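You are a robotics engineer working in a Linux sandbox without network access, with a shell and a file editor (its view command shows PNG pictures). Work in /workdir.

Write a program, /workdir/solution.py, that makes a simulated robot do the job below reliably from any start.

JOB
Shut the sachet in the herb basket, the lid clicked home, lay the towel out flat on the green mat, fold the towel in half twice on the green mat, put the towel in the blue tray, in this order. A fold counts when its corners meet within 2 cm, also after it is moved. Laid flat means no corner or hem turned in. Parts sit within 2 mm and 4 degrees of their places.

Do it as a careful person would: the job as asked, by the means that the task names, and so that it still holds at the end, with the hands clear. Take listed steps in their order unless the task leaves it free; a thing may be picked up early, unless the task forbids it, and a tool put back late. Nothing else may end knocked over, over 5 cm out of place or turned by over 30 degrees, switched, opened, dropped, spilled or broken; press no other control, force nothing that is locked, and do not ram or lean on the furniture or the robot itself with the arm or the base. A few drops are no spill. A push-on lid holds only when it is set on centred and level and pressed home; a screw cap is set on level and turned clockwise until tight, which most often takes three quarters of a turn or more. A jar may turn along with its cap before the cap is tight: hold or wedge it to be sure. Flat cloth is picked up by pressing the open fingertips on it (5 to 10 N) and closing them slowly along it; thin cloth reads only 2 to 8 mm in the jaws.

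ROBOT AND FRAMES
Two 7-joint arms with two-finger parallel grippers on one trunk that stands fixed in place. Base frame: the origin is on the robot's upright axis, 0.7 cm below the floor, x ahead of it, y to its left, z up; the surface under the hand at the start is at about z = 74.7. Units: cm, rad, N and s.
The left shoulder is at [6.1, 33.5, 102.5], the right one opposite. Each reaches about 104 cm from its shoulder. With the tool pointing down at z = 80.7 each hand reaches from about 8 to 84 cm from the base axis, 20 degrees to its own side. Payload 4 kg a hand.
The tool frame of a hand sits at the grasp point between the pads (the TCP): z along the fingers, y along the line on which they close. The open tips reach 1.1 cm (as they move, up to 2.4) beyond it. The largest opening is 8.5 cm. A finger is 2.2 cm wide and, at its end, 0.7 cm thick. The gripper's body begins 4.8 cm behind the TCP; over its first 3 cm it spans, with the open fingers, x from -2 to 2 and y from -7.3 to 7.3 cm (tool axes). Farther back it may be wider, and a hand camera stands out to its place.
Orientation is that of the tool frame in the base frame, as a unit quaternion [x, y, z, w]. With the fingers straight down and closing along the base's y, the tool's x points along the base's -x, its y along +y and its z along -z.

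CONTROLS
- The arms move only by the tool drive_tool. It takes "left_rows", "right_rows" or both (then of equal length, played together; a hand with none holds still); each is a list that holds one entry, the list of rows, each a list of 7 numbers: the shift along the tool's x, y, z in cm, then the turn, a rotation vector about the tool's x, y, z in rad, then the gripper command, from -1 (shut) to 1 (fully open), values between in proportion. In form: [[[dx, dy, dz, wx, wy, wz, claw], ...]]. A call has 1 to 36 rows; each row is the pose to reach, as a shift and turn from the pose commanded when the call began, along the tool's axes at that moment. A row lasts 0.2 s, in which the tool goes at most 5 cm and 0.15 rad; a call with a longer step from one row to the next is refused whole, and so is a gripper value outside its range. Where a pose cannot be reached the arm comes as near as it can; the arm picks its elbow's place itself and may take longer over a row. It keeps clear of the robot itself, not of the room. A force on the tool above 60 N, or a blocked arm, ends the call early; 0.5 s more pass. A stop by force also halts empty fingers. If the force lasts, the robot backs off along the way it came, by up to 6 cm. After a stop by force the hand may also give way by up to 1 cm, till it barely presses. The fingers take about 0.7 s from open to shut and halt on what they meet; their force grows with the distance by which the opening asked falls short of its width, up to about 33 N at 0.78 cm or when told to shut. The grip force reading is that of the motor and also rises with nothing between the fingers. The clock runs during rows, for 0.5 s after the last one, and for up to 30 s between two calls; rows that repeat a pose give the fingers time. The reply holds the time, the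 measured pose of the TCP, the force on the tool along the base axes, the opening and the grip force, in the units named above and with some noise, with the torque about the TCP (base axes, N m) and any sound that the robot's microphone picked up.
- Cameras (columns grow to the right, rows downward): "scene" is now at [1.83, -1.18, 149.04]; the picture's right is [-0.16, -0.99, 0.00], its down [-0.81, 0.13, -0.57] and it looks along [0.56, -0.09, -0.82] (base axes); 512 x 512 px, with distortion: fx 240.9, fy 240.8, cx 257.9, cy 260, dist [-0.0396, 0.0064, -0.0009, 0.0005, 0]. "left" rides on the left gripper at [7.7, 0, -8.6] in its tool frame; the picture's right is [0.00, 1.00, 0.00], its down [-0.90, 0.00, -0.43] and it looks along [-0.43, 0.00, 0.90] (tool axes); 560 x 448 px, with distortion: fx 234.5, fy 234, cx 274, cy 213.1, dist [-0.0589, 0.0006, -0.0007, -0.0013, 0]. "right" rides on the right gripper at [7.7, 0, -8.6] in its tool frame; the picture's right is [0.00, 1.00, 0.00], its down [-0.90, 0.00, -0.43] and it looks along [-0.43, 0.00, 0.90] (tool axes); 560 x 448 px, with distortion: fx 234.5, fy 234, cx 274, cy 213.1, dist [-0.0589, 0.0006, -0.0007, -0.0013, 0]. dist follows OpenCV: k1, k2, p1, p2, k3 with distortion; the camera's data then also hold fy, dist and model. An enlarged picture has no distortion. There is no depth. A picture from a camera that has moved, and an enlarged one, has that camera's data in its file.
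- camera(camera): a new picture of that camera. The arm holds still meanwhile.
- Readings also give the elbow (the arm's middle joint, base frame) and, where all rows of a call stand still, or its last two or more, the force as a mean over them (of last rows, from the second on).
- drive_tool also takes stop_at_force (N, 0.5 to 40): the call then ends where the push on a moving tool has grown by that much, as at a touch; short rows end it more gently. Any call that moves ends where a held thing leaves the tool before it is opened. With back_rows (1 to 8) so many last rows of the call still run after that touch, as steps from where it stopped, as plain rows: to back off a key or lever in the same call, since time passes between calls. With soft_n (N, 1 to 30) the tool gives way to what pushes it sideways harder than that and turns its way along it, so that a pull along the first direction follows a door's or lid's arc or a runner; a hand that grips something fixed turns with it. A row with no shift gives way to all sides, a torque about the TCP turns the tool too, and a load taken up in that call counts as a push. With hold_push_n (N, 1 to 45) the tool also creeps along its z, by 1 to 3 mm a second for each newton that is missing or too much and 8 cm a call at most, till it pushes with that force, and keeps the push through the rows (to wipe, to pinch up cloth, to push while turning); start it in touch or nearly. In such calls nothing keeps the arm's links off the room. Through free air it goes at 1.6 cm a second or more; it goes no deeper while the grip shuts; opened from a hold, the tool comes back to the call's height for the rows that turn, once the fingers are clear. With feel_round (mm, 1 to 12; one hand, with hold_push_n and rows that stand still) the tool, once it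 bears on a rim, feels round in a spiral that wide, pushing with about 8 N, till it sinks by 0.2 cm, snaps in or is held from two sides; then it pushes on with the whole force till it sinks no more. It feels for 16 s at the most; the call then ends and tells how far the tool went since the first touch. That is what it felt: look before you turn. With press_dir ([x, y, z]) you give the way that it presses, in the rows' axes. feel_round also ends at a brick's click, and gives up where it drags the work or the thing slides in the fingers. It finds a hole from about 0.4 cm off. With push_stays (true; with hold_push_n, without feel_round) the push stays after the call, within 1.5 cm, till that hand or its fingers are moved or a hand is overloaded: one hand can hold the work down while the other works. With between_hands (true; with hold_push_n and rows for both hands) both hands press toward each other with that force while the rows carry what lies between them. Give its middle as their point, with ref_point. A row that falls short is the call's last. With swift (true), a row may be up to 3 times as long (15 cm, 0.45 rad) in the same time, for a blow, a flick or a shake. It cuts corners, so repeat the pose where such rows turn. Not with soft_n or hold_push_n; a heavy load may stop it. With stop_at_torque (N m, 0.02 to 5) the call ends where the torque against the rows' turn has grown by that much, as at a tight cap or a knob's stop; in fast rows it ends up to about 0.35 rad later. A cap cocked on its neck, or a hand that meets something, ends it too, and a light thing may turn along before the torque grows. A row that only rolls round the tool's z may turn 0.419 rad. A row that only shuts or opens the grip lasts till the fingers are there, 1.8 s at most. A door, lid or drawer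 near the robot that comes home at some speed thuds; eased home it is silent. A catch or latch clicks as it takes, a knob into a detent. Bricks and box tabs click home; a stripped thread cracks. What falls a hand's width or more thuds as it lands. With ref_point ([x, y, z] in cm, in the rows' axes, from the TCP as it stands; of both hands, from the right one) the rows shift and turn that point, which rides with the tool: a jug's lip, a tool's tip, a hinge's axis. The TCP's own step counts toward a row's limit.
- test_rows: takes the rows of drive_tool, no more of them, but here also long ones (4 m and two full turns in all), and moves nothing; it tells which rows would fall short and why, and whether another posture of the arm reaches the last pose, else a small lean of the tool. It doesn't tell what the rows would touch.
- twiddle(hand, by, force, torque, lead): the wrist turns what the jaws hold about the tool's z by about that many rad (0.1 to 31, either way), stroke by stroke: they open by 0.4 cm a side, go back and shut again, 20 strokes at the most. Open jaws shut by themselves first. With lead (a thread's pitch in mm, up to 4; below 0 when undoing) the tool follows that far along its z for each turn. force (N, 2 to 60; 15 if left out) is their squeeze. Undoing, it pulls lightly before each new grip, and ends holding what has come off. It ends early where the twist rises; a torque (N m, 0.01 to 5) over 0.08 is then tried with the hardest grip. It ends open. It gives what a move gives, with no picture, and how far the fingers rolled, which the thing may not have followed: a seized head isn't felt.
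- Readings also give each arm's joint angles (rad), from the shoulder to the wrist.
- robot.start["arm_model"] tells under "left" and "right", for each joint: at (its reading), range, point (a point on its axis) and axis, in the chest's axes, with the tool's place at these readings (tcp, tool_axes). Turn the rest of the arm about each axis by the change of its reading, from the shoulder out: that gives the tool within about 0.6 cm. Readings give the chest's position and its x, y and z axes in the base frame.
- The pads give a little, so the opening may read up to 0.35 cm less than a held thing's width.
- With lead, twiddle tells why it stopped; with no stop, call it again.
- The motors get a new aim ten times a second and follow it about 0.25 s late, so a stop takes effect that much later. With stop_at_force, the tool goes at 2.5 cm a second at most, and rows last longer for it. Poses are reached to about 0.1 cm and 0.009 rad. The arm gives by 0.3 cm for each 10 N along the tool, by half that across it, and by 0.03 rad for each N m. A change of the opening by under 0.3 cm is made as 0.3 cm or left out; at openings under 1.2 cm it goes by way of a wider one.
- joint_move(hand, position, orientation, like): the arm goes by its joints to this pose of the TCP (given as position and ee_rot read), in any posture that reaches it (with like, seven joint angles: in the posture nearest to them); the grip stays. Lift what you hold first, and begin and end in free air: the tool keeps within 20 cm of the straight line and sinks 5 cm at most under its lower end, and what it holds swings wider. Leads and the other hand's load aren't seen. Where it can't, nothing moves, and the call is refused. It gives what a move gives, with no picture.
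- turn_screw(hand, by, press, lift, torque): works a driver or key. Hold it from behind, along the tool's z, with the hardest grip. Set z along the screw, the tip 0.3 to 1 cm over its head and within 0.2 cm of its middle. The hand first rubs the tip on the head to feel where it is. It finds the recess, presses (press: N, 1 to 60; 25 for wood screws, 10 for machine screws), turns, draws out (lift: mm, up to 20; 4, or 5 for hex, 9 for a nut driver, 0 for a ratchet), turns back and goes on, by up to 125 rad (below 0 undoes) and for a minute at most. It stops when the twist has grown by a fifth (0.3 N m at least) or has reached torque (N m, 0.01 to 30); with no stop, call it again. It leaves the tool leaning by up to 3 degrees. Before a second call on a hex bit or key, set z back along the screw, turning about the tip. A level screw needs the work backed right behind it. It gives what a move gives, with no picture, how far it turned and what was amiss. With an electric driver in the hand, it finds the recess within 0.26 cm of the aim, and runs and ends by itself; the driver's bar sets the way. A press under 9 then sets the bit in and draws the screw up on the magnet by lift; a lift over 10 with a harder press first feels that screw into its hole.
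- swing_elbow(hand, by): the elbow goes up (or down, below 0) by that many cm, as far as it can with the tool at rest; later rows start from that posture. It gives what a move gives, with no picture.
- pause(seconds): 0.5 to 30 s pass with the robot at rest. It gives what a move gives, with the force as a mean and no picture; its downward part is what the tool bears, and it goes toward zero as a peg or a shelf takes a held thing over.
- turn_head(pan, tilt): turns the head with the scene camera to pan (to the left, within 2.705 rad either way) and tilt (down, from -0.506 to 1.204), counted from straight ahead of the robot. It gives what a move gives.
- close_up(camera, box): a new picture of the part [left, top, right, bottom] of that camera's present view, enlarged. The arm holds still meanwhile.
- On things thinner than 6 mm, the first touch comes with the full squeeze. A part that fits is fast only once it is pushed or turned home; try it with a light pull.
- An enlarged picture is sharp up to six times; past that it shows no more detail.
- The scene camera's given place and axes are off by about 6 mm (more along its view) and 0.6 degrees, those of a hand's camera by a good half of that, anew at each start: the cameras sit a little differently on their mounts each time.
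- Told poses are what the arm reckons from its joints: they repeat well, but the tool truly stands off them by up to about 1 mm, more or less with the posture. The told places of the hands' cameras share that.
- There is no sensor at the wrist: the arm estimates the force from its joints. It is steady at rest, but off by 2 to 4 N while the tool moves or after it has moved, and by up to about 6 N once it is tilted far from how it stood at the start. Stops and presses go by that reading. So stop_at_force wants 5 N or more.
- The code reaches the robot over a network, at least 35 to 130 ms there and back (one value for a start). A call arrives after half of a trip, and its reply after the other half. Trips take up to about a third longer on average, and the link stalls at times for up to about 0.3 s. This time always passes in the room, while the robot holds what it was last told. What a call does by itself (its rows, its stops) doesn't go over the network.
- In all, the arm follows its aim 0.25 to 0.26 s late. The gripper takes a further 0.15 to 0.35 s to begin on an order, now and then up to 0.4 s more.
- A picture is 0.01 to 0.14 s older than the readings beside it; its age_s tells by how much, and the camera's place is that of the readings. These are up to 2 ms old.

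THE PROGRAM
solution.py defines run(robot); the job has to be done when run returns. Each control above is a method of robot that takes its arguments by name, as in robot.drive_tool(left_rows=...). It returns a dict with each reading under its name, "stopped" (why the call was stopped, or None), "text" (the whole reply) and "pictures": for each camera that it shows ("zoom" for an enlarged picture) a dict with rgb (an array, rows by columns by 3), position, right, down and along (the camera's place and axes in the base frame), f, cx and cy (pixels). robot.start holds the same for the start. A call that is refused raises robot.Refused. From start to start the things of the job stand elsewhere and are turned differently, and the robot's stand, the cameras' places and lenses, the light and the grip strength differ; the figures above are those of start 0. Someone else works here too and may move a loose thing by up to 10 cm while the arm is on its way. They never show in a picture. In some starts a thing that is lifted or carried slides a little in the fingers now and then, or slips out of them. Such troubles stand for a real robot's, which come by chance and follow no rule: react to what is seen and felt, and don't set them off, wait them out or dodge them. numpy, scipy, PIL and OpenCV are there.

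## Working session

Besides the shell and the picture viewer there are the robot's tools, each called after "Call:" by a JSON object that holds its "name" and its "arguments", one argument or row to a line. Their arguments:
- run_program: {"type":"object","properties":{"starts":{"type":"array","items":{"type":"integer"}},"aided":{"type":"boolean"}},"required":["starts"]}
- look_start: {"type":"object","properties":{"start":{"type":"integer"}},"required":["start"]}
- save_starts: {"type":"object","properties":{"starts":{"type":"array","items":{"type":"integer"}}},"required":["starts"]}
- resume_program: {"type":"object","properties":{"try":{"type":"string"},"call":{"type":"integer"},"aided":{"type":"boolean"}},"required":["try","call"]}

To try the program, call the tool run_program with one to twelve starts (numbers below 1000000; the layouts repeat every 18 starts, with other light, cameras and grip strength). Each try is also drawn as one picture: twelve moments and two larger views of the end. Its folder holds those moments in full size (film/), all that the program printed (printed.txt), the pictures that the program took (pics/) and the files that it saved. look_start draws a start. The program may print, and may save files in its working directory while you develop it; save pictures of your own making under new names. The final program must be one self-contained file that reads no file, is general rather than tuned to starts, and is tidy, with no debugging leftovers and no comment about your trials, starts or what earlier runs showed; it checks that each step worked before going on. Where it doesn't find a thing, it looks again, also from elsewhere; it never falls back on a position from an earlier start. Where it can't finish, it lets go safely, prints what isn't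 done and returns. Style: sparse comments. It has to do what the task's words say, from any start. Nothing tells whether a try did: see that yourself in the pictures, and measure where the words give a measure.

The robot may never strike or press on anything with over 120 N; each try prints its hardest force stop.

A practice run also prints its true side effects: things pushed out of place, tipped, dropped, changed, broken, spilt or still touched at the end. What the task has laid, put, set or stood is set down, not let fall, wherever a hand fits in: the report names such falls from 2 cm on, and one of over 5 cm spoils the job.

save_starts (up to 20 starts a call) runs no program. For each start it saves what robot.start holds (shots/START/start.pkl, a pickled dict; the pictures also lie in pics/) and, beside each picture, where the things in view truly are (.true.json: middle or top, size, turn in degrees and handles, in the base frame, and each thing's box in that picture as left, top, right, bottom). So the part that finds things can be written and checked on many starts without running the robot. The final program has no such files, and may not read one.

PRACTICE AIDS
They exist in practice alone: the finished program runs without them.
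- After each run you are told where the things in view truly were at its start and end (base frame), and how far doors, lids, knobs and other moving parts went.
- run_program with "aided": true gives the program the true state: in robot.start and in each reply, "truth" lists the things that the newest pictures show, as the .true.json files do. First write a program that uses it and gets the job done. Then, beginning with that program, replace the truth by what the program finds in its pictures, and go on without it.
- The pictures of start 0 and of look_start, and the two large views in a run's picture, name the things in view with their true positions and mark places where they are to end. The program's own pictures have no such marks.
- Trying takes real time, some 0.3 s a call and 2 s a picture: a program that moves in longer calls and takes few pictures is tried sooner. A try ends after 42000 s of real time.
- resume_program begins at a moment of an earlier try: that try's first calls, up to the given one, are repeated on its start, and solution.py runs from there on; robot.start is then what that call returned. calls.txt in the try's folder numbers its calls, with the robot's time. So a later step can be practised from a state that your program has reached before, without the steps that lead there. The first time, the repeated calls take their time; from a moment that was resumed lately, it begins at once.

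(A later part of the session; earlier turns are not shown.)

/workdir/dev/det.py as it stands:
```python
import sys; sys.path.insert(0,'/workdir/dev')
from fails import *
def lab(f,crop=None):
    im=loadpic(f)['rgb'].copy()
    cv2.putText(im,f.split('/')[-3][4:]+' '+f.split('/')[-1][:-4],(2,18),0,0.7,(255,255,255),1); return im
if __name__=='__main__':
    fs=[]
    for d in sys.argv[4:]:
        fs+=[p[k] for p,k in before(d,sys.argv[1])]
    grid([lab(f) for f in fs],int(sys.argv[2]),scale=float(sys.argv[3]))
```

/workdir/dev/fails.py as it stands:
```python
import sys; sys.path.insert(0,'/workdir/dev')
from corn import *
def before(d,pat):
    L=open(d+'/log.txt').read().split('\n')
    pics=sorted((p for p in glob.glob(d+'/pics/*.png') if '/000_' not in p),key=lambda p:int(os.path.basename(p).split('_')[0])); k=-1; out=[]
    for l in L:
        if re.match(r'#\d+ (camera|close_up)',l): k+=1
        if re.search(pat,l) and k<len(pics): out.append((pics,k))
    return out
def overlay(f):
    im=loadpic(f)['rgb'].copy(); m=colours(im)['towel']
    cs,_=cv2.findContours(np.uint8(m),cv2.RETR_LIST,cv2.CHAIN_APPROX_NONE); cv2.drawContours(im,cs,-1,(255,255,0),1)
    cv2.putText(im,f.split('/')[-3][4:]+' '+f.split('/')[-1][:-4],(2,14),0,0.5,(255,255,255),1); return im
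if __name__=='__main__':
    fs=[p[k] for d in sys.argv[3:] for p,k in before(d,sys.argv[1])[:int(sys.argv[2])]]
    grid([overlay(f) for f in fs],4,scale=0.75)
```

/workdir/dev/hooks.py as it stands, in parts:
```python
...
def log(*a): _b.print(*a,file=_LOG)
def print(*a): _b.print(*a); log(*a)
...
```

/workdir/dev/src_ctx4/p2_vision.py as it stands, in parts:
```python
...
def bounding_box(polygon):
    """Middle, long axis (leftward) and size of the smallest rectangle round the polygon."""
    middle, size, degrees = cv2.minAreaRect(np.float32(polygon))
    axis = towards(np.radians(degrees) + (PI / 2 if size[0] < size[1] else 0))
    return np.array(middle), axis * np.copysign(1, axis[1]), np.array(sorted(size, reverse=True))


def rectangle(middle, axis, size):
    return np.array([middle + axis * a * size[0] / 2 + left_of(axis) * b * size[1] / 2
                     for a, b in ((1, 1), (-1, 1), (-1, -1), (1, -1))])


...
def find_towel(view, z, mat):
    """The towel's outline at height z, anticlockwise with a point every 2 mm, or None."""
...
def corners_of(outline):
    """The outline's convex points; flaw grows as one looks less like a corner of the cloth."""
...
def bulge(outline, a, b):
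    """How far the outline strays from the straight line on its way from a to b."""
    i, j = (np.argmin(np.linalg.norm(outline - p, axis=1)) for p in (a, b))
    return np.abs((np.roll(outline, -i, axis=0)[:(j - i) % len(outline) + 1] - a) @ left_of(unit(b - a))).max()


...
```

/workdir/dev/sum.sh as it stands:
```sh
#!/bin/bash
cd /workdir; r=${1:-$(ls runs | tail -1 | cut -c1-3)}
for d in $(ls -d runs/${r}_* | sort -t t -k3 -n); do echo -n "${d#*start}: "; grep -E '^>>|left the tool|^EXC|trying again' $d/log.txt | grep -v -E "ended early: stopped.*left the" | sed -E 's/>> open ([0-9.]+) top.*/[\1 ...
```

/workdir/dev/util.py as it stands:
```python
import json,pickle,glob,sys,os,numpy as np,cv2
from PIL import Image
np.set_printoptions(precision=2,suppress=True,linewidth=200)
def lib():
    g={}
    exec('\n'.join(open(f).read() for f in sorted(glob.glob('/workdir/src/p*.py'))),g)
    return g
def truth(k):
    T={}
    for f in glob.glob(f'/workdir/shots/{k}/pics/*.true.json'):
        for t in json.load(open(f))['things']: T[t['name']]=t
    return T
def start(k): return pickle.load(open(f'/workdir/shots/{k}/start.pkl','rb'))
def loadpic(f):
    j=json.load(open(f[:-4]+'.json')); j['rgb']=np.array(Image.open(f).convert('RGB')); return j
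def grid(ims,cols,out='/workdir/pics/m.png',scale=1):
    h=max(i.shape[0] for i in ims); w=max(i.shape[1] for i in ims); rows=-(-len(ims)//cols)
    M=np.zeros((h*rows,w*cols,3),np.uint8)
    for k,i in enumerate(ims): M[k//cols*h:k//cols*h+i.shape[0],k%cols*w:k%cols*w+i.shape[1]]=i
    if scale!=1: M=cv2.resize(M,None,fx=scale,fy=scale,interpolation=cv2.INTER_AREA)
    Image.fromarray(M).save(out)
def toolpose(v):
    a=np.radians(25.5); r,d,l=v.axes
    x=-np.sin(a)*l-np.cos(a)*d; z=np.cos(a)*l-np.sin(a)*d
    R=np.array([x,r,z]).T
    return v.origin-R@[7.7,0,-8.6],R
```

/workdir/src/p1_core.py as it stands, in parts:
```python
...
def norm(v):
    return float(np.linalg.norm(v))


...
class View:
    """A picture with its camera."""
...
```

Call:
{"name": "run_program", "arguments": {
  "starts": [1,4,5,13,15,16,0,2,6,7,8,9],
  "aided": true
}}

```text
start 1: the program ran to its end; ended at 378 s after 192 calls; force stops 0; side effects: none; picture: runs/043_start1/film.png
truly, at the start (base frame, cm): herb sachet middle [33.9, -28.2, 76.1], turned 101.0 degrees; basket lid middle [35.7, -35.8, 75.9], turned 101.0 degrees; towel middle [43.0, 25.1, 76.2], its own corners [[53.8, 22.5, 74.6], [47.9, 16.4, 74.4], [45.1, 18.1, 76.0], [43.7, 36.5, 74.4]], 27% lying open; green mat top [61.9, -2.5, 74.1], turned -92.0 degrees; return tray top [46.7, -25.9, 74.5], turned 101.0 degrees; blue tray middle [46.7, -25.9, 75.9], turned 101.0 degrees; herb basket middle [32.3, -21.0, 76.7], turned 101.0 degrees
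truly, at the end (base frame, cm): basket lid middle [32.3, -20.9, 79.5], turned 101.0 degrees; towel middle [50.5, -26.4, 75.8], its own corners [[62.0, -30.5, 75.9], [60.6, -31.7, 76.4], [60.7, -31.3, 74.8], [60.8, -31.4, 75.4]], 26% lying open; green mat top [61.9, -2.5, 74.1], turned -92.0 degrees; return tray top [46.7, -25.9, 74.5], turned 101.0 degrees; herb basket middle [32.3, -20.9, 76.7], turned 101.0 degrees; blue tray middle [46.7, -25.9, 75.9], turned 101.0 degrees; pump head middle [54.6, -80.0, 80.9], turned -92.0 degrees
#45 t=78.5 | R [32.29, -20.86, 82.02] F[-0.36, 0.39, 19.75] o=1.55 g=44.4 heard: snap
#73 t=146.4 | L [46.92, 1.94, 126.82] F[0.3, 1.7, 0.6] o=0.32 g=7.5 left hand out of reach, approached as far as the arm can: row 26 (row 26: joint 6 at its end (1 is at the shoulder); short by 0.8 cm and 0.07 rad)
#74 t=147.3 | L [46.85, 1.78, 127.05] F[-0.2, 0.9, 0.1] o=0.32 g=7.3 left hand out of reach, approached as far as the arm can: row 1 (row 1: joint 6 at its end (1 is at the shoulder); short by 0.6 cm and 0.052 rad)
#75 t=148.3 | L [46.99, 2.4, 126.34] F[0.8, 0.5, 0.8] o=0.32 g=7.3 left hand out of reach, approached as far as the arm can: row 1 (row 1: joint 6 at its end (1 is at the shoulder); short by 1.7 cm and 0.07 rad)
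#76 t=149.2 | L [46.98, 2.54, 126.22] F[0.9, 0.3, 0.4] o=0.32 g=7.7 left hand out of reach, approached as far as the arm can: row 1 (row 1: joint 6 at its end (1 is at the shoulder); short by 0.2 cm and 0.052 rad)
a move ended early: out of reach; trying again
the towel isn't in the fingers; trying again
real 998

start 4: the program ran to its end; ended at 950 s after 470 calls; force stops 0; side effects: face towel is still touched; picture: runs/043_start4/film.png
truly, at the start (base frame, cm): herb sachet middle [60.4, -33.5, 76.7], turned -103.0 degrees; basket lid middle [62.0, -25.9, 76.4], turned -103.0 degrees; towel middle [59.0, 21.9, 77.0], its own corners [[70.1, 23.7, 77.0], [65.2, 14.4, 75.0], [65.2, 15.7, 75.5], [53.0, 33.9, 75.0]], 25% lying open; green mat top [71.5, -8.1, 74.7], turned -103.0 degrees; return tray top [47.8, -30.3, 75.1], turned -103.0 degrees; blue tray middle [47.8, -30.3, 76.4], turned -103.0 degrees; herb basket middle [58.9, -40.8, 77.3], turned -103.0 degrees
truly, at the end (base frame, cm): basket lid middle [59.0, -40.8, 80.0], turned -102.0 degrees; towel middle [54.4, -11.3, 104.5], its own corners [[61.9, -8.8, 101.4], [53.7, -8.3, 126.0], [54.6, -4.7, 93.4], [52.9, -17.3, 81.9]], 15% lying open; green mat top [71.5, -8.1, 74.7], turned -103.0 degrees; return tray top [47.8, -30.3, 75.1], turned -103.0 degrees; blue tray middle [47.8, -30.3, 76.4], turned -103.0 degrees; herb basket middle [59.0, -40.8, 77.3], turned -103.0 degrees; knurled nut middle [50.7, -78.8, 83.8], turned -103.0 degrees; pump head middle [49.7, -82.9, 81.5], turned -103.0 degrees
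the lid isn't in the fingers; trying again
#55 t=89.4 | R [58.97, -40.83, 82.31] F[-3.27, -2.81, 18.12] o=1.61 g=23.1 heard: snap
the towel isn't in the fingers; trying again
the towel isn't in the fingers; trying again
the towel isn't folded evenly; trying again
the towel isn't folded evenly; trying again
the towel isn't where it was; trying again
the towel isn't folded evenly; trying again
the towel isn't folded evenly; trying again
the towel isn't folded evenly; trying again
the towel isn't in the fingers; trying again
EXC TimeoutError() [('g', 1135), ('carry', 861), ('move', 253), ('drive', 236), ('call', 1115)]
real 2707

start 5: the program ran to its end; ended at 355 s after 189 calls; force stops 0; side effects: none; picture: runs/043_start5/film.png
truly, at the start (base frame, cm): herb sachet middle [65.0, -36.1, 76.5], turned -7.0 degrees; basket lid middle [57.3, -35.3, 76.2], turned -7.0 degrees; towel middle [41.6, 4.1, 76.8], its own corners [[51.3, 8.1, 75.5], [48.9, -1.1, 74.8], [48.0, 0.7, 77.5], [35.2, 16.4, 75.1]], 24% lying open; green mat top [70.6, -17.7, 74.5], turned -76.0 degrees; return tray top [63.2, -48.9, 74.9], turned -7.0 degrees; blue tray middle [63.2, -48.9, 76.2], turned -7.0 degrees; herb basket middle [72.4, -36.8, 77.1], turned -7.0 degrees
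truly, at the end (base frame, cm): basket lid middle [72.5, -36.8, 79.8], turned -8.0 degrees; towel middle [61.4, -51.7, 76.1], its own corners [[54.3, -61.6, 75.5], [53.4, -60.2, 75.2], [53.2, -58.9, 77.0], [53.7, -61.0, 76.1]], 26% lying open; green mat top [70.6, -17.7, 74.5], turned -76.0 degrees; return tray top [63.2, -48.9, 74.9], turned -7.0 degrees; blue tray middle [63.2, -48.9, 76.2], turned -7.0 degrees
#47 t=91.8 | R [72.62, -37.02, 83.07] F[-0.29, -0.3, 7.78] o=1.61 g=30.2 the right tool went since the first touch: [-0.05, -0.08, -0.05]
the lid didn't click; trying again
#65 t=117.3 | R [72.58, -36.98, 82.08] F[-4.49, 0.13, 16.36] o=1.61 g=31.2 heard: snap
real 842

start 13: the program ran to its end; ended at 337 s after 171 calls; force stops 0; side effects: none; picture: runs/043_start13/film.png
truly, at the start (base frame, cm): herb sachet middle [68.4, -33.6, 76.5], turned -80.0 degrees; basket lid middle [66.8, -26.0, 76.3], turned -80.0 degrees; towel middle [50.2, 15.4, 76.6], its own corners [[62.0, 16.5, 74.8], [57.1, 8.3, 74.8], [53.9, 9.2, 76.1], [47.0, 27.8, 74.8]], 28% lying open; green mat top [68.5, -5.8, 74.5], turned -80.0 degrees; return tray top [55.6, -35.6, 74.9], turned -80.0 degrees; blue tray middle [55.6, -35.6, 76.3], turned -80.0 degrees
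truly, at the end (base frame, cm): basket lid middle [70.4, -41.0, 79.9], turned -80.0 degrees; towel middle [52.1, -36.2, 76.2], its own corners [[61.9, -41.9, 77.3], [63.1, -41.3, 76.1], [61.8, -41.3, 75.8], [62.1, -41.7, 75.2]], 27% lying open; green mat top [68.5, -5.8, 74.5], turned -80.0 degrees; return tray top [55.6, -35.6, 74.9], turned -80.0 degrees; blue tray middle [55.6, -35.6, 76.3], turned -80.0 degrees
#45 t=89.4 | R [70.06, -40.95, 82.57] F[0.09, -0.35, 5.55] o=1.61 g=27.5 the right tool went since the first touch: [-0.04, 0.02, -0.03]
#46 t=91.6 | R [70.36, -40.97, 82.11] F[-8.21, -0.16, 32.08] o=1.61 g=27.7 heard: snap
real 879

start 15: the program ran to its end; ended at 315 s after 170 calls; force stops 0; side effects: none; picture: runs/043_start15/film.png
truly, at the start (base frame, cm): herb sachet middle [35.4, -50.6, 75.0], turned 122.0 degrees; basket lid middle [39.7, -57.1, 74.8], turned 122.0 degrees; towel middle [50.2, 9.6, 75.1], its own corners [[61.2, 8.2, 73.3], [55.7, 1.6, 73.3], [52.6, 2.2, 74.6], [49.3, 23.2, 73.3]], 27% lying open; green mat top [62.4, -17.6, 73.0], turned -92.0 degrees; return tray top [46.6, -44.0, 73.4], turned 122.0 degrees; blue tray middle [46.6, -44.0, 74.8], turned 122.0 degrees; herb basket middle [31.3, -44.4, 75.6], turned 122.0 degrees
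truly, at the end (base frame, cm): basket lid middle [31.4, -44.5, 78.4], turned 122.0 degrees; towel middle [49.7, -42.2, 74.9], its own corners [[38.9, -40.9, 75.8], [37.9, -41.8, 74.3], [39.3, -41.2, 74.2], [39.5, -39.7, 73.7]], 25% lying open; green mat top [62.4, -17.6, 73.0], turned -92.0 degrees; return tray top [46.6, -44.0, 73.4], turned 122.0 degrees; herb basket middle [31.4, -44.5, 75.6], turned 122.0 degrees; blue tray middle [46.6, -44.0, 74.8], turned 122.0 degrees
#51 t=82.0 | R [31.59, -44.38, 80.87] F[-1.49, 1.58, 19.9] o=1.56 g=35.8 heard: snap
real 821

start 16: the program ran to its end; ended at 448 s after 220 calls; force stops 0; side effects: none; picture: runs/043_start16/film.png
truly, at the start (base frame, cm): herb sachet middle [72.4, -42.7, 75.9], turned -99.0 degrees; basket lid middle [73.4, -34.9, 75.7], turned -99.0 degrees; towel middle [41.6, 22.2, 76.2], its own corners [[52.9, 23.0, 74.8], [48.4, 14.9, 74.2], [45.6, 15.9, 75.9], [39.1, 34.5, 74.5]], 26% lying open; green mat top [68.4, -7.0, 73.9], turned -81.0 degrees; return tray top [59.6, -40.4, 74.3], turned -99.0 degrees; blue tray middle [59.6, -40.4, 75.7], turned -99.0 degrees
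truly, at the end (base frame, cm): basket lid middle [71.6, -48.8, 79.3], turned -94.0 degrees; towel middle [56.8, -38.4, 75.6], its own corners [[48.6, -30.6, 76.9], [47.1, -30.4, 75.1], [48.3, -31.3, 75.1], [48.5, -30.9, 74.6]], 26% lying open; green mat top [68.4, -7.0, 73.9], turned -81.0 degrees; return tray top [59.6, -40.4, 74.3], turned -99.0 degrees; blue tray middle [59.6, -40.4, 75.7], turned -99.0 degrees
#45 t=81.1 | R [71.38, -49.89, 81.57] F[-2.1, 0.25, 10.27] o=1.59 g=33.5 the right tool went since the first touch: [0.0, 0.13, -0.94] heard: snap stopped in row 8 (right hand): it sank and bears again, or is held from two sides
the towel isn't in the fingers; trying again
real 1188

start 0: the program ran to its end; ended at 363 s after 204 calls; force stops 0; side effects: none; picture: runs/043_start0/film.png
truly, at the start (base frame, cm): herb sachet middle [60.9, -36.9, 76.7], turned -93.0 degrees; basket lid middle [61.1, -29.1, 76.5], turned -93.0 degrees; towel middle [52.4, 12.3, 77.1], its own corners [[62.6, 17.8, 77.7], [58.8, 6.2, 75.0], [58.5, 8.2, 75.6], [40.7, 23.3, 75.0]], 26% lying open; green mat top [67.2, -9.9, 74.7], turned -93.0 degrees; return tray top [48.0, -36.0, 75.1], turned -93.0 degrees; blue tray middle [48.0, -36.0, 76.5], turned -93.0 degrees; herb basket middle [60.8, -44.3, 77.3], turned -93.0 degrees
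truly, at the end (base frame, cm): basket lid middle [60.7, -44.5, 80.1], turned -88.0 degrees; towel middle [44.0, -34.8, 76.3], its own corners [[52.2, -42.4, 77.9], [53.3, -42.2, 76.3], [54.0, -41.4, 75.9], [53.1, -42.1, 75.4]], 26% lying open; green mat top [67.2, -9.9, 74.7], turned -93.0 degrees; return tray top [48.0, -36.0, 75.1], turned -93.0 degrees; blue tray middle [48.0, -36.0, 76.5], turned -93.0 degrees; herb basket middle [60.7, -44.5, 77.3], turned -89.0 degrees
the lid isn't in the fingers; trying again
#53 t=78.2 | R [60.5, -44.61, 82.33] F[-2.12, 0.06, 9.0] o=1.6 g=32.8 the right tool went since the first touch: [-0.34, -0.11, -0.85] heard: snap stopped in row 8 (right hand): it sank and bears again, or is held from two sides
the towel isn't in the fingers; trying again
real 966

start 2: the program ran to its end; ended at 341 s after 167 calls; force stops 0; side effects: none; picture: runs/043_start2/film.png
truly, at the start (base frame, cm): herb sachet middle [55.7, -39.2, 76.4], turned -91.0 degrees; basket lid middle [55.6, -31.4, 76.1], turned -91.0 degrees; towel middle [41.4, 19.8, 76.5], its own corners [[53.0, 18.3, 74.8], [46.6, 11.0, 74.7], [43.9, 13.1, 77.2], [40.5, 34.1, 74.6]], 27% lying open; green mat top [61.2, -12.0, 74.4], turned -91.0 degrees; return tray top [42.7, -38.7, 74.8], turned -91.0 degrees; blue tray middle [42.7, -38.7, 76.1], turned -91.0 degrees; herb basket middle [55.7, -46.6, 77.0], turned -91.0 degrees
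truly, at the end (base frame, cm): basket lid middle [56.3, -46.9, 79.7], turned -91.0 degrees; towel middle [38.9, -39.6, 75.9], its own corners [[47.6, -46.9, 77.3], [49.2, -46.4, 75.8], [48.1, -45.9, 75.6], [47.9, -46.3, 75.0]], 26% lying open; green mat top [61.2, -12.0, 74.4], turned -91.0 degrees; return tray top [42.7, -38.7, 74.8], turned -91.0 degrees; blue tray middle [42.7, -38.7, 76.1], turned -91.0 degrees; herb basket middle [56.3, -46.9, 77.0], turned -90.0 degrees
#46 t=92.2 | R [55.87, -46.86, 82.03] F[-1.22, -0.29, 7.54] o=1.6 g=24.4 the right tool went since the first touch: [0.06, 0.03, 0.03]
#47 t=94.5 | R [56.11, -46.94, 81.82] F[-10.22, 1.53, 36.0] o=1.6 g=25.0 heard: snap
real 863

start 6: the program ran to its end; ended at 954 s after 454 calls; force stops 0; side effects: face towel is still touched; picture: runs/043_start6/film.png
truly, at the start (base frame, cm): herb sachet middle [46.9, -44.9, 76.3], turned 144.0 degrees; basket lid middle [53.3, -49.3, 76.1], turned 144.0 degrees; towel middle [44.7, 14.6, 76.5], its own corners [[56.0, 16.6, 74.7], [50.7, 7.1, 74.6], [49.8, 9.5, 77.7], [41.0, 28.4, 74.6]], 27% lying open; green mat top [67.0, -8.7, 74.3], turned -84.0 degrees; return tray top [54.9, -34.6, 74.7], turned 144.0 degrees; herb basket middle [40.8, -40.6, 76.9], turned 144.0 degrees; blue tray middle [54.9, -34.6, 76.1], turned 144.0 degrees
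truly, at the end (base frame, cm): basket lid middle [40.9, -40.8, 79.7], turned 144.0 degrees; towel middle [57.5, 18.5, 75.7], its own corners [[54.2, 4.1, 74.5], [55.7, 14.0, 75.0], [57.6, 40.6, 74.8], [54.9, 24.2, 74.7]], 39% lying open; green mat top [67.0, -8.7, 74.3], turned -84.0 degrees; return tray top [54.9, -34.6, 74.7], turned 144.0 degrees; herb basket middle [40.9, -40.8, 76.9], turned 143.0 degrees; blue tray middle [54.9, -34.6, 76.1], turned 144.0 degrees
#45 t=82.2 | R [40.97, -40.64, 82.2] F[-2.58, -0.69, 19.19] o=1.6 g=43.5 heard: snap
the towel isn't in the fingers; trying again
the towel isn't folded evenly; trying again
the towel isn't folded evenly; trying again
the towel isn't folded evenly; trying again
the towel isn't in the fingers; trying again
the towel isn't in the fingers; trying again
the towel isn't folded evenly; trying again
the towel isn't folded evenly; trying again
the towel isn't folded evenly; trying again
EXC TimeoutError() [('g', 1135), ('carry', 861), ('move', 253), ('drive', 236), ('call', 1115)]
real 2710

start 7: the program ran to its end; ended at 419 s after 235 calls; force stops 0; side effects: none; picture: runs/043_start7/film.png
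truly, at the start (base frame, cm): herb sachet middle [67.3, -38.3, 76.3], turned -97.0 degrees; basket lid middle [68.0, -30.5, 76.1], turned -97.0 degrees; towel middle [52.1, 21.5, 76.6], its own corners [[63.2, 23.1, 74.6], [58.0, 14.1, 74.6], [57.4, 16.6, 79.3], [47.1, 34.4, 74.6]], 26% lying open; green mat top [67.0, -8.7, 74.3], turned -85.0 degrees; return tray top [54.4, -36.5, 74.7], turned -97.0 degrees; blue tray middle [54.4, -36.5, 76.1], turned -97.0 degrees; herb basket middle [66.6, -45.6, 76.9], turned -97.0 degrees
truly, at the end (base frame, cm): basket lid middle [66.8, -45.7, 79.7], turned -89.0 degrees; towel middle [50.8, -34.7, 76.0], its own corners [[58.3, -43.0, 77.4], [60.1, -42.6, 75.8], [59.4, -41.8, 75.6], [59.7, -42.3, 75.0]], 27% lying open; green mat top [67.0, -8.7, 74.3], turned -85.0 degrees; return tray top [54.4, -36.5, 74.7], turned -97.0 degrees; blue tray middle [54.4, -36.5, 76.1], turned -97.0 degrees; herb basket middle [66.8, -45.7, 76.9], turned -95.0 degrees
#45 t=72.5 | R [66.84, -45.62, 81.95] F[-3.32, 1.1, 16.75] o=1.57 g=32.1 heard: snap
the towel doesn't lie flat yet; trying again
real 1131

start 8: the program ran to its end; ended at 920 s after 445 calls; force stops 0; side effects: face towel is still touched; picture: runs/043_start8/film.png
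truly, at the start (base frame, cm): herb sachet middle [67.6, -42.3, 76.4], turned -80.0 degrees; basket lid middle [66.0, -34.7, 76.2], turned -80.0 degrees; towel middle [49.1, 15.5, 76.5], its own corners [[60.3, 15.7, 75.2], [55.6, 8.0, 74.7], [52.5, 8.4, 77.2], [45.9, 29.6, 74.7]], 27% lying open; green mat top [67.6, -14.5, 74.4], turned -80.0 degrees; return tray top [54.8, -44.3, 74.8], turned -80.0 degrees; blue tray middle [54.8, -44.3, 76.2], turned -80.0 degrees
truly, at the end (base frame, cm): basket lid middle [69.5, -49.7, 79.8], turned -79.0 degrees; towel middle [52.2, -43.4, 76.8], its own corners [[43.2, -39.8, 76.3], [43.6, -39.4, 78.1], [43.3, -39.6, 79.3], [44.2, -38.3, 82.0]], 23% lying open; green mat top [67.6, -14.5, 74.4], turned -80.0 degrees; return tray top [54.8, -44.4, 74.8], turned -80.0 degrees; blue tray middle [54.8, -44.4, 76.2], turned -80.0 degrees; herb basket middle [69.5, -49.7, 77.0], turned -80.0 degrees
#45 t=73.3 | R [69.39, -49.73, 82.11] F[-3.48, 0.25, 16.4] o=1.61 g=27.3 heard: snap
the towel isn't in the fingers; trying again
the towel isn't in the fingers; trying again
the towel isn't in the fingers; trying again
#229 t=483.6 | L [39.22, 23.28, 106.01] F[-0.3, 0.2, 0.5] o=0.07 g=0.0 | R [36.12, -9.51, 106.11] F[-0.2, -0.8, -0.2] o=0.65 g=6.6 stopped in row 9 (left hand): the held thing left the tool
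a move ended early: stopped in row 9 (left hand): the held thing left the tool; the commanded pose is now the measured one; trying again
the towel isn't in the fingers; trying again
the towel isn't folded evenly; trying again
the towel isn't folded evenly; trying again
EXC TimeoutError() [('_rel', 1157), ('detail', 1151), ('snap', 1140), ('look', 269), ('call', 1115)]
real 2730

start 9: the program ran to its end; ended at 456 s after 226 calls; force stops 0; side effects: none; picture: runs/043_start9/film.png
truly, at the start (base frame, cm): herb sachet middle [56.3, -37.8, 76.4], turned -93.0 degrees; basket lid middle [56.5, -30.0, 76.2], turned -93.0 degrees; towel middle [41.2, 14.7, 76.7], its own corners [[52.4, 13.2, 74.7], [46.4, 6.3, 74.7], [44.7, 8.3, 76.9], [40.6, 27.6, 74.7]], 26% lying open; green mat top [62.9, -10.9, 74.4], turned -93.0 degrees; return tray top [43.3, -36.7, 74.8], turned -93.0 degrees; blue tray middle [43.3, -36.7, 76.2], turned -93.0 degrees; herb basket middle [56.0, -45.2, 77.0], turned -93.0 degrees
truly, at the end (base frame, cm): basket lid middle [56.3, -45.3, 79.8], turned -89.0 degrees; towel middle [40.0, -35.4, 76.1], its own corners [[47.8, -43.4, 77.3], [49.6, -42.8, 76.3], [48.2, -43.0, 75.7], [49.3, -42.8, 75.1]], 26% lying open; green mat top [62.9, -10.9, 74.4], turned -93.0 degrees; return tray top [43.3, -36.7, 74.8], turned -93.0 degrees; blue tray middle [43.3, -36.7, 76.2], turned -93.0 degrees; herb basket middle [56.3, -45.3, 77.0], turned -93.0 degrees
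#47 t=78.4 | R [56.19, -45.3, 82.32] F[-4.36, -0.67, 18.52] o=1.6 g=33.1 heard: snap
the towel doesn't lie flat yet; trying again
real 1230
```

```bash
cd /workdir && dev/sum.sh 043
```

```text
0: the lid isn't in the fingers; trying again [0.26] l3 [0.48] l3 r1 EMPTY [0.47] l1 [0.41] l1 r3+2.3 [0.57] l0 r3+3.1 [0.96] l1 r2 [1.0] o 0.46 0.53 F1 (0.1 0.7 2.0)(0.5 0.2 0.6) top 2.3 [40.8 15.6] o 1.22 F2 (0.4 0.3 0.6)(0.3 0.8 1.1)(0.1 -0.5 2.7) max 1.3 top 3.7 [20.7 16.2] o 1.41 T (0.8 0.8 0.5)(-0.1 0.2 0.9)(-0.4 -0.9 2.5) max 2.1 top 4.1 [20.9 16. ] 
1: [0.27] l2+9.9 [0.35] l0 a move ended early: out of reach; trying again [0.21] l0 EMPTY [0.22] l1+2.9 [0.39] l1 r3 [0.66] l1 r2 [1.0] o 0.36 0.57 F1 (0.0 0.7 0.4)(0.0 0.2 1.7) top 2.2 [39.5 14.6] o 0.63 F2 (-0.2 0.2 0.8)(0.3 1.2 1.6)(0.2 -0.0 2.0) max 1.2 top 4.0 [20. 15.3] o 1.32 T (-0.1 0.1 0.6)(0.6 1.4 1.1)(-0.4 -0.2 1.6) max 1.8 top 4.0 [20.7 15.5] 
2: [0.27] l2+10.0 [0.47] l0 [0.41] l0 r2 [0.83] l0 r3 [1.0] o 0.44 0.44 F1 (0.5 0.7 2.4)(0.5 0.8 1.2) top 2.8 [40.5 14.9] o 0.72 F2 (0.5 0.6 0.8)(-0.3 1.1 1.1)(-0.2 -0.2 2.6) max 1.3 top 3.8 [20.5 15.5] o 1.56 T (0.4 0.2 0.6)(-0.1 1.3 0.8)(-0.6 -0.3 2.3) max 1.7 top 4.1 [21.2 16.1] 
4: the lid isn't in the fingers; trying again [0.25] l3 [0.49] l3 r1+8.2 [0.55] l0+8.6 [0.47] l2 [0.4] l2 r0 EMPTY [0.4] l0+6.5 [0.4] l2+2.6 [0.44] l3+6.1 r0 [0.86] l2 r1 [1.0] o 0.6 0.6 F1 (-0.9 0.6 1.4)(0.2 0.1 0.5) top 2.2 [40.5 15.6] o 1.03 F2 (0.3 0.3 0.5)(0.3 1.0 1.2)(0.5 -0.4 2.1) max 1.4 top 4.5 [20.6 15.6] o 1.2 EMPTY T (0.8 -4.1 -1.8)(1.0 -6.5 -2.7)(1.9 -6.7 -4.4) max 7.0 top 8.1 [18.5 16.5] the towel isn't folded evenly; trying again T (0.8 -4.1 -1.8)(1.0 -6.5 -2.7)(1.9 -6.7 -4.4) max 7.0 top 8.1 [18.5 16.5] the towel isn't folded evenly; trying again T (0.8 -4.1 -1.8)(1.0 -6.5 -2.7)(1.9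 -6.7 -4.4) max 7.0 top 8.1 [18.7 16.8] [0.2] l2 [0.36] MOVED [0.36] l3+11.5 [0.34] l2 [0.46] l2 r0 [0.37] l1 [0.46] l1 r3 [0.65] l1 r2 [0.99] o 0.43 0.43 F1 (-0.3 1.0 0.8)(0.7 0.6 1.5) top 2.4 [41. 15.4] the towel isn't folded evenly; trying again F1 (-0.3 1.0 0.8)(0.7 0.6 1.5) top 2.4 [41. 15.4] the towel isn't folded evenly; trying again F1 (-0.3 1.0 0.8)(0.7 0.6 1.5) top 2.4 [41. 15.4] the towel isn't folded evenly; trying again F1 (-0.3 1.0 0.8)(0.7 0.6 1.5) top 2.4 [41.2 15.5] [0.51] l1 [0.39] l3+13.7 [0.54] l3+12.8 r1 EMPTY [0.53] l0+13.8 [0.41] l3+8.4 [0.42] l1 EXC TimeoutError() [('g', 1135), ('carry', 861), ('move', 253), ('drive', 236), ('call', 1115)] 
5: the lid didn't click; trying again [0.24] l0 [0.46] l2 [0.51] l2 r0 [0.75] l2 r1 [1.0] o 0.43 0.43 F1 (0.2 0.7 1.3)(1.3 0.7 2.2) top 2.5 [40.7 15.1] o 0.67 F2 (0.8 0.7 0.9)(0.1 0.6 1.2)(-0.1 -1.0 2.0) max 1.9 top 4.1 [20.5 15.7] o 1.44 T (1.0 1.3 0.3)(0.4 0.8 0.9)(-0.3 -1.3 1.8) max 2.9 top 4.5 [21.4 15.8] 
6: [0.27] l0+4.7 [0.36] l2 [0.41] l2 r0 EMPTY [0.41] l2+4.2 r0 [0.53] l3 r0 [0.62] l2 r1 [0.88] l3 r0 [1.0] o 0.48 0.38 F1 (-0.0 0.6 0.6)(0.6 0.3 2.2) top 2.5 [40.5 15.6] the towel isn't folded evenly; trying again F1 (-0.0 0.6 0.6)(0.6 0.3 2.2) top 2.5 [40.5 15.6] the towel isn't folded evenly; trying again F1 (-0.0 0.6 0.6)(0.6 0.3 2.2) top 2.5 [40.5 15.6] the towel isn't folded evenly; trying again F1 (-0.0 0.6 0.6)(0.6 0.3 2.2) top 2.5 [40.7 15.7] [0.51] l2 [0.35] l1 [0.43] l3+8.1 [0.44] l1 [0.49] l1 r3+3.4 EMPTY [0.49] l3+3.1 [0.41] l1 [0.5] l3+9.2 EMPTY [0.5] l3+5.3 [0.49] l1 [0.49] l1 r3+3.6 [0.72] l1 r2 [0.99] o 0.38 0.58 F1 (0.3 0.5 0.7)(1.0 0.5 0.8) top 1.9 [40.3 15.6] the towel isn't folded evenly; trying again F1 (0.3 0.5 0.7)(1.0 0.5 0.8) top 1.9 [40.3 15.6] the towel isn't folded evenly; trying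 again F1 (0.3 0.5 0.7)(1.0 0.5 0.8) top 1.9 [40.3 15.6] the towel isn't folded evenly; trying again F1 (0.3 0.5 0.7)(1.0 0.5 0.8) top 1.9 [40.5 15.7] [0.51] l1 [0.33] l3+14.0 [0.45] l0 [0.5] l0 r2 [0.52] l2+3.4 [0.39] l0+4.8 EXC TimeoutError() [('g', 1135), ('carry', 861), ('move', 253), ('drive', 236), ('call', 1115)] 
7: [0.26] l0+3.3 [0.42] l0 r2 [0.59] l3 [0.49] l1 [0.57] l1 r3 [0.7] l1 [0.62] l1 r3 [0.72] l0 r3 the towel doesn't lie flat yet; trying again [1.0] o 0.43 0.43 F1 (0.4 0.9 2.3)(0.4 0.2 1.0) top 2.5 [41.6 15.5] o 0.68 F2 (0.4 0.2 0.6)(-0.3 0.5 0.8)(-0.3 -0.8 2.9) max 1.3 top 3.7 [20.8 15.8] o 1.37 T (0.5 -0.3 0.6)(-0.3 0.4 0.8)(-0.8 -1.3 2.4) max 1.8 top 3.9 [21.9 16.3] 
8: [0.27] l2+9.5 [0.45] l2+7.7 r0 [0.52] l2 [0.53] l2 r0 EMPTY [0.53] l0 EMPTY [0.54] r0 [0.26] l2 [0.44] l2 r0+6.9 EMPTY [0.45] l0+10.9 [0.41] l3 [0.45] l3 r1 [0.43] l2 [0.46] l2 r0+7.6 SLIP [0.18] l0 [0.47] l0+4.7 r2+5.1 [0.65] l0 r3 [1.0] o 0.43 0.6 F1 (1.2 0.7 2.0)(0.2 0.7 0.5) top 2.7 [40.1 15.3] o 0.72 F2 (0.2 0.7 0.5)(0.6 1.9 1.0)(-0.1 0.4 2.1) max 1.9 top 3.5 [21.1 16.2] o 1.15 EMPTY T (-0.4 -5.8 -1.2)(0.0 -8.6 -2.6)(-0.2 -8.7 -4.6) max 8.7 top 7.5 [18.4 16.6] the towel isn't folded evenly; trying again T (-0.4 -5.8 -1.2)(0.0 -8.6 -2.6)(-0.2 -8.7 -4.6) max 8.7 top 7.5 [18.4 16.5] the towel isn't folded evenly; trying again T (-0.4 -5.8 -1.2)(0.0 -8.6 -2.6)(-0.2 -8.7 -4.6) max 8.7 top 7.5 [18.7 16.8] [0.19] l1+13.9 [0.34] l2 [0.46] l2 r0 [0.65] l3 r0 [1.0] o 0.43 0.41 F1 (0.8 0.6 1.9)(0.7 -0.3 0.5) top 2.5 [40.2 15.8] o 0.77 F2 (0.6 -0.3 0.6)(0.6 0.6 1.1)(-0.2 -0.5 2.2) max 1.4 top 3.8 [20.5 16.3] o 1.49 EXC TimeoutError() [('_rel', 1157), ('detail', 1151), ('snap', 1140), ('look', 269), ('call', 1115)] 
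9: [0.26] l2+9.4 [0.4] l0 [0.57] l0 r2 [0.65] l0 [0.51] l0 r2 [0.72] l0 [0.51] l0 r2 [0.69] l0 r3 the towel doesn't lie flat yet; trying again [0.99] o 0.67 0.45 F1 (0.4 0.2 1.7)(-0.1 0.3 1.3) top 2.4 [40. 15.2] o 0.95 F2 (-0.1 0.4 0.6)(0.3 1.2 1.6)(-0.2 -0.6 2.5) max 1.8 top 3.5 [20.6 15.9] o 1.37 T (-0.3 -1.1 0.6)(0.0 0.3 1.2)(-0.7 -1.4 2.2) max 1.9 top 4.0 [20.2 16.3] 
13: [0.28] l2+10.1 [0.4] l0+2.2 [0.45] l0 r2 [0.58] l0 r3 [1.0] o 0.43 0.43 F1 (0.3 0.7 1.9)(0.4 0.4 1.0) top 2.2 [39.6 15.1] o 0.89 F2 (0.3 0.4 0.5)(0.5 0.8 1.2)(0.5 -0.1 2.6) max 0.9 top 3.5 [20. 15.6] o 1.49 T (0.4 -0.2 0.6)(0.2 1.1 0.9)(-0.2 -0.2 2.1) max 1.3 top 4.0 [20.9 16.5] 
15: [0.27] l2+9.6 [0.4] l0 [0.48] l0 r2 [0.71] l0 r3 [1.0] o 0.41 0.56 F1 (0.8 0.7 2.3)(0.8 0.6 1.4) top 2.6 [40.3 15.4] o 0.68 F2 (0.7 0.5 0.8)(0.3 1.0 1.3)(0.0 -0.7 2.7) max 1.7 top 3.8 [20.7 15.5] o 1.33 T (1.2 1.0 0.5)(0.9 2.5 0.6)(0.7 1.2 2.1) max 2.6 top 5.0 [19.4 16.5] 
16: [0.26] l2+9.8 [0.42] l0 [0.45] l0 r2 [0.53] l3 [0.34] l1 [0.64] l0+7.4 r3 EMPTY [0.63] l1 r3 [0.71] l0 r3 [1.0] o 0.39 0.45 F1 (0.5 0.9 2.6)(0.3 0.2 1.1) top 2.9 [40.7 15.2] o 0.69 F2 (0.2 0.2 0.5)(-0.5 0.8 0.7)(-0.4 -0.4 2.7) max 1.2 top 3.9 [20.6 15.5] o 1.23 T (0.4 0.2 0.5)(-0.3 1.4 0.5)(-0.3 -0.1 2.3) max 1.5 top 4.0 [20.8 15.2] 
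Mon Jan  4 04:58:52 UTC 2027
```

```bash
cd /workdir && for s in 0 1 2 5 7 9 13 15 16; do echo "== $s"; grep -E '^(%% T|>> T|>> F2)' runs/043_start$s/log.txt; done; python3 dev/det.py '^%% T|^>> T|^>> F2' 4 0.75 runs/043_start0 runs/043_start5 runs/043_start15
```

```text
== 0
>> F2 (0.4 0.3 0.6)(0.3 0.8 1.1)(0.1 -0.5 2.7) max 1.3 top 3.7 [20.7 16.2]
%% T grip (0.0 0.0 1.7) (-0.3 0.5 2.1) (-1.1 -2.5 5.3) tips (3.9 -2.9 0.5) 1.41
%% T held (-0.1 0.0 1.6) (0.1 0.3 2.0) (-2.7 0.4 6.2) tips (-2.2 -4.4 1.2) 1.25
>> T (0.8 0.8 0.5)(-0.1 0.2 0.9)(-0.4 -0.9 2.5) max 2.1 top 4.1 [20.9 16. ]
== 1
>> F2 (-0.2 0.2 0.8)(0.3 1.2 1.6)(0.2 -0.0 2.0) max 1.2 top 4.0 [20.  15.3]
%% T grip (0.0 0.5 1.5) (0.4 0.6 2.7) (-0.4 -0.9 5.3) tips (4.5 -2.7 0.7) 1.32
%% T held (0.6 -0.1 1.1) (0.9 -0.6 3.0) (-0.6 0.7 5.6) tips (-3.3 -4.0 1.0) 1.2
>> T (-0.1 0.1 0.6)(0.6 1.4 1.1)(-0.4 -0.2 1.6) max 1.8 top 4.0 [20.7 15.5]
== 2
>> F2 (0.5 0.6 0.8)(-0.3 1.1 1.1)(-0.2 -0.2 2.6) max 1.3 top 3.8 [20.5 15.5]
%% T grip (0.3 0.1 1.6) (-0.4 0.6 2.0) (-0.7 -2.1 5.3) tips (4.0 -2.6 0.6) 1.56
%% T held (-0.0 -0.1 1.5) (0.3 0.8 2.2) (-2.1 1.3 5.5) tips (-2.5 -3.7 1.0) 1.28
>> T (0.4 0.2 0.6)(-0.1 1.3 0.8)(-0.6 -0.3 2.3) max 1.7 top 4.1 [21.2 16.1]
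== 5
>> F2 (0.8 0.7 0.9)(0.1 0.6 1.2)(-0.1 -1.0 2.0) max 1.9 top 4.1 [20.5 15.7]
%% T grip (0.2 -0.3 1.5) (-0.5 -0.0 2.5) (-0.7 -2.8 5.2) tips (4.2 -2.7 0.7) 1.44
%% T held (0.2 -0.4 1.2) (-0.5 -0.0 2.1) (-1.0 -2.7 4.8) tips (4.3 -2.6 0.7) 1.32
>> T (1.0 1.3 0.3)(0.4 0.8 0.9)(-0.3 -1.3 1.8) max 2.9 top 4.5 [21.4 15.8]
== 7
>> F2 (0.4 0.2 0.6)(-0.3 0.5 0.8)(-0.3 -0.8 2.9) max 1.3 top 3.7 [20.8 15.8]
%% T grip (-0.1 -0.1 2.0) (-1.1 0.1 2.3) (-1.6 -2.7 5.5) tips (3.3 -3.0 0.9) 1.37
%% T held (-0.2 0.3 1.9) (-0.3 1.6 2.3) (-3.2 1.5 5.7) tips (-2.6 -3.4 1.2) 1.24
>> T (0.5 -0.3 0.6)(-0.3 0.4 0.8)(-0.8 -1.3 2.4) max 1.8 top 3.9 [21.9 16.3]
== 9
>> F2 (-0.1 0.4 0.6)(0.3 1.2 1.6)(-0.2 -0.6 2.5) max 1.8 top 3.5 [20.6 15.9]
%% T grip (-0.5 0.3 1.9) (-0.0 0.6 2.3) (-1.4 -3.0 5.3) tips (3.9 -3.5 0.7) 1.37
%% T held (0.2 1.1 1.8) (0.4 1.2 2.3) (-2.3 2.0 5.6) tips (-3.1 -3.7 1.5) 1.2
>> T (-0.3 -1.1 0.6)(0.0 0.3 1.2)(-0.7 -1.4 2.2) max 1.9 top 4.0 [20.2 16.3]
== 13
>> F2 (0.3 0.4 0.5)(0.5 0.8 1.2)(0.5 -0.1 2.6) max 0.9 top 3.5 [20.  15.6]
%% T grip (-0.6 -0.4 1.8) (-0.6 0.0 2.2) (-1.0 -1.4 5.5) tips (3.9 -3.0 0.7) 1.49
%% T held (-0.1 0.3 1.9) (0.3 0.1 2.3) (-0.6 1.3 6.6) tips (-2.9 -3.8 1.9) 1.27
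>> T (0.4 -0.2 0.6)(0.2 1.1 0.9)(-0.2 -0.2 2.1) max 1.3 top 4.0 [20.9 16.5]
== 15
>> F2 (0.7 0.5 0.8)(0.3 1.0 1.3)(0.0 -0.7 2.7) max 1.7 top 3.8 [20.7 15.5]
%% T grip (-0.1 -0.6 1.5) (-0.3 -0.1 1.9) (-0.5 -3.5 5.6) tips (4.3 -3.2 0.4) 1.33
%% T held (0.5 0.2 1.5) (-0.1 0.4 1.8) (2.5 -1.6 6.1) tips (5.1 2.3 0.7) 1.21
>> T (1.2 1.0 0.5)(0.9 2.5 0.6)(0.7 1.2 2.1) max 2.6 top 5.0 [19.4 16.5]
== 16
>> F2 (0.2 0.2 0.5)(-0.5 0.8 0.7)(-0.4 -0.4 2.7) max 1.2 top 3.9 [20.6 15.5]
%% T grip (-0.3 0.5 1.0) (-1.1 1.2 1.0) (-1.5 -0.8 4.5) tips (3.5 -2.0 0.4) 1.23
%% T held (-1.0 0.0 1.2) (-1.4 -1.0 1.1) (0.7 -0.1 5.5) tips (0.7 4.3 0.6) 1.11
>> T (0.4 0.2 0.5)(-0.3 1.4 0.5)(-0.3 -0.1 2.3) max 1.5 top 4.0 [20.8 15.2]
```

View /workdir/pics/m.png

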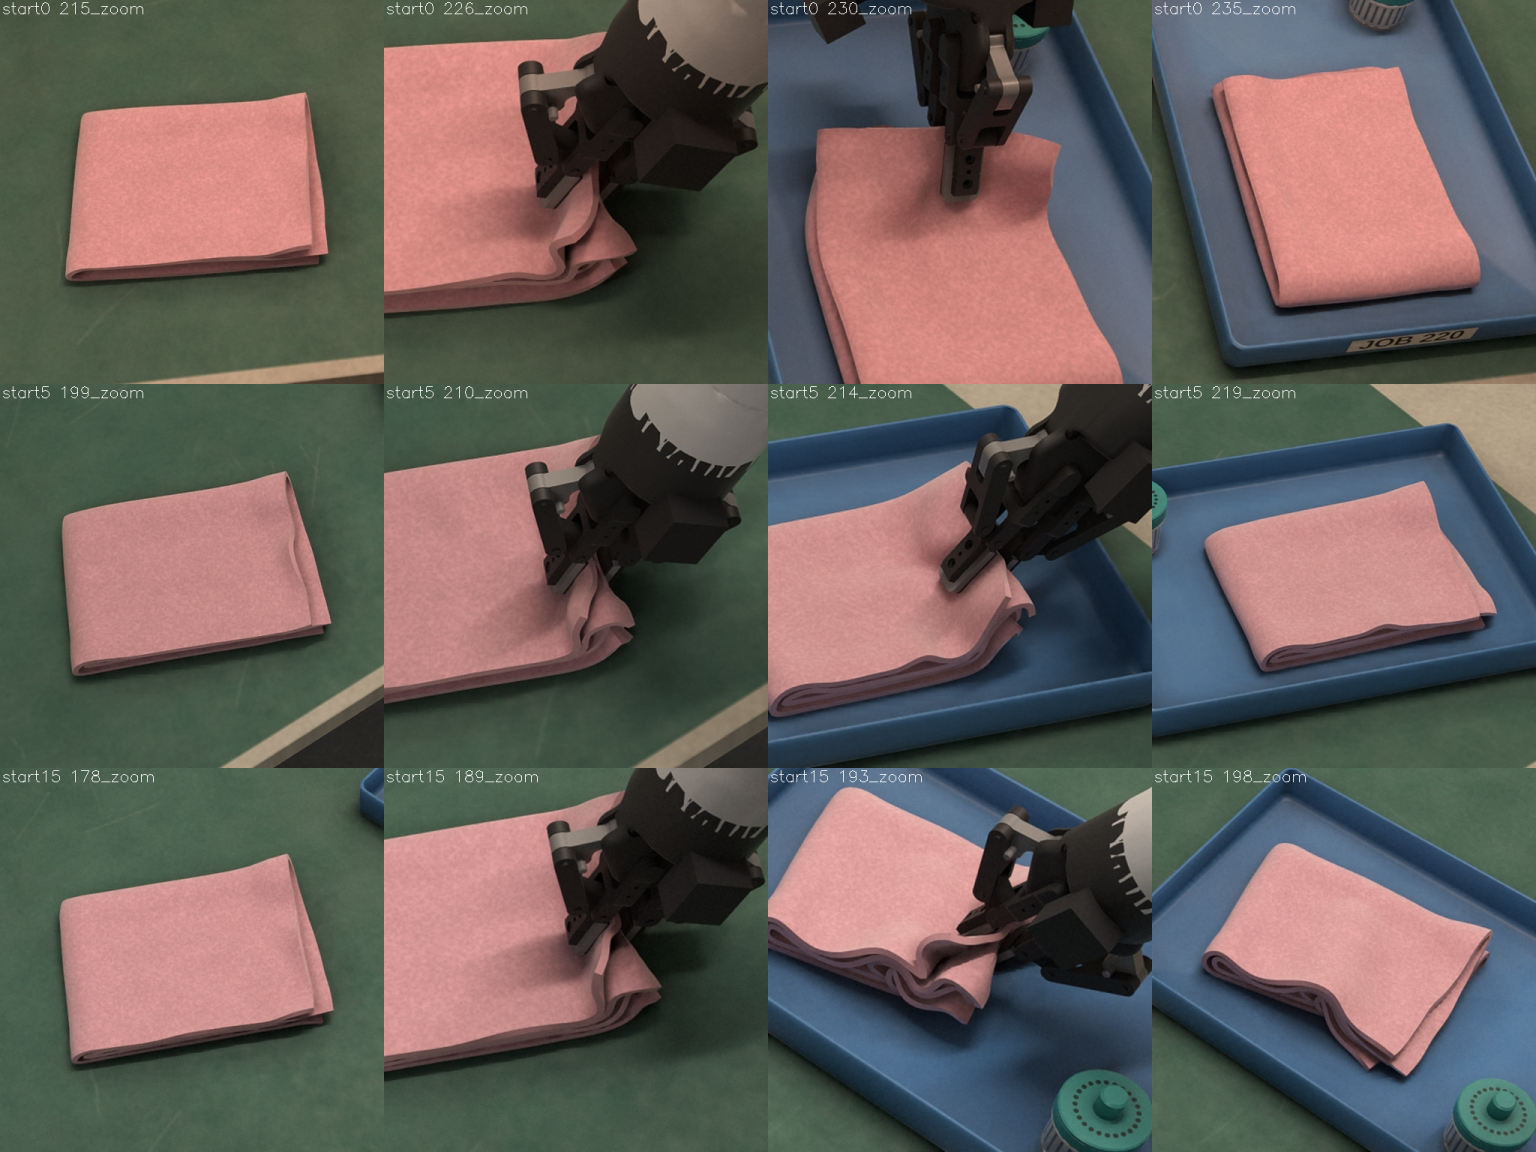

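```bash
cd /workdir && cat dev/corn.py | head -30; cat > /tmp/a.py <<'E'
import sys; sys.path.insert(0,'/workdir/dev')
from fails import *
ims=[]
for s in (4,6,0,2):
    d=f'runs/043_start{s}'
    z=float(re.search(r'^z (\S+)',open(d+'/log.txt').read(),re.M)[1])
    L=before(d,'^>> F1')
    for p,k in L[-1:]:
        v=View(loadpic(p[k])); mat=np.array([[0,-100],[150,-100],[150,100],[0,100.]])
        o=find_towel(v,z+0.8,mat); cs=corners_of(o); box=bounding_box(o)
        picks=[min(cs,key=lambda c:norm(c.place-q)) for q in rectangle(*box)]
        print(s,box[2],[(c.place.round(1),round(c.flaw,1)) for c in picks],[round(bulge(o,a.place,b.place),1) for a,b in zip(picks,picks[1:]+picks[:1])])
        ims.append(overlay(p[k]))
grid(ims,2,scale=1.3)
E
python3 /tmp/a.py
```

```text
import sys; sys.path.insert(0,'/workdir/dev')
from util import *
import re,ast
g=lib(); globals().update({k:v for k,v in g.items() if k[0]!='_'})
def runlog(f):
    d=os.path.dirname(os.path.dirname(f)); L=open(d+'/log.txt').read()
    return d,L
def truth_for(f):
    d,L=runlog(f)
    pics=sorted((p for p in glob.glob(d+'/pics/*.png') if '/000_' not in p),key=lambda p:int(os.path.basename(p).split('_')[0]))
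    lines=[l for l in L.split('\n') if re.match(r'#\d+ (camera|close_up)',l)]
    l=lines[pics.index(f)]
    z=float(re.search(r'^z ([\d.]+)',L,re.M).group(1))
    return z,(np.array(ast.literal_eval(l[l.index('('):])[0]) if '(' in l else None)
BIG=np.array([[10,-70],[110,-70],[110,70],[10,70.]])
def draw(f,span=56,px=6,h=0.4,at_=None):
    z,C=truth_for(f); v=View(loadpic(f))
    o=find_towel(v,z+h,BIG)
    c=(o.min(0)+o.max(0))/2 if at_ is None else at_
    n=int(span*px); u=(np.arange(n)-n/2)/px
    G=np.stack([c[0]-u[:,None]+0*u,c[1]-u[None]+0*u[:,None],np.full((n,n),z+h)],-1)
    im=v.sample(G).copy()
    P=lambda p:(int(round((c[1]-p[1])*px+n/2)),int(round((c[0]-p[0])*px+n/2)))
    cv2.polylines(im,[np.array([P(p) for p in o])],True,(255,255,255),1)
    for k in corners_of(o):
        cv2.line(im,P(k.place),P(k.place+k.inward*2),(0,0,255),1)
        cv2.putText(im,f'{k.flaw:.1f}',P(k.place-k.inward*2.5+[-0.5,1.5]),0,0.4,(255,255,0),1)
    if C is not None:
        for p in C: cv2.circle(im,P(v.on_plane(v.project(p),z+h)),3,(0,255,255),1)
    cv2.putText(im,f.split('/')[-3][4:]+' '+f.split('/')[-1][:3],(2,10),0,0.4,(255,255,255),1)
4 [41.   15.42] [(array([44.9, 32.8]), np.float64(0.4)), (array([36.8, -5.9]), np.float64(1.4)), (array([51. , -9.2]), np.float64(0.5)), (array([59.2, 30.7]), np.float64(0.5))] [np.float64(0.6), np.float64(8.2), np.float64(0.6), np.float64(0.7)]
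6 [40.29 15.61] [(array([41.5, 34.7]), np.float64(0.3)), (array([37.9, -4.3]), np.float64(2.1)), (array([52.2, -6.1]), np.float64(0.4)), (array([56.3, 33.8]), np.float64(0.6))] [np.float64(0.7), np.float64(4.6), np.float64(0.5), np.float64(0.5)]
0 [40.83 15.59] [(array([39.7, 31.7]), np.float64(0.6)), (array([35.7, -8. ]), np.float64(0.7)), (array([50.8, -9.5]), np.float64(0.6)), (array([54.7, 30.9]), np.float64(0.6))] [np.float64(0.6), np.float64(0.4), np.float64(0.5), np.float64(0.5)]
2 [40.5  14.93] [(array([39.5, 28.1]), np.float64(0.6)), (array([ 36.4, -11.3]), np.float64(0.8)), (array([ 50.6, -12.4]), np.float64(0.5)), (array([54.3, 27.8]), np.float64(0.5))] [np.float64(0.9), np.float64(0.2), np.float64(0.4), np.float64(0.3)]
```

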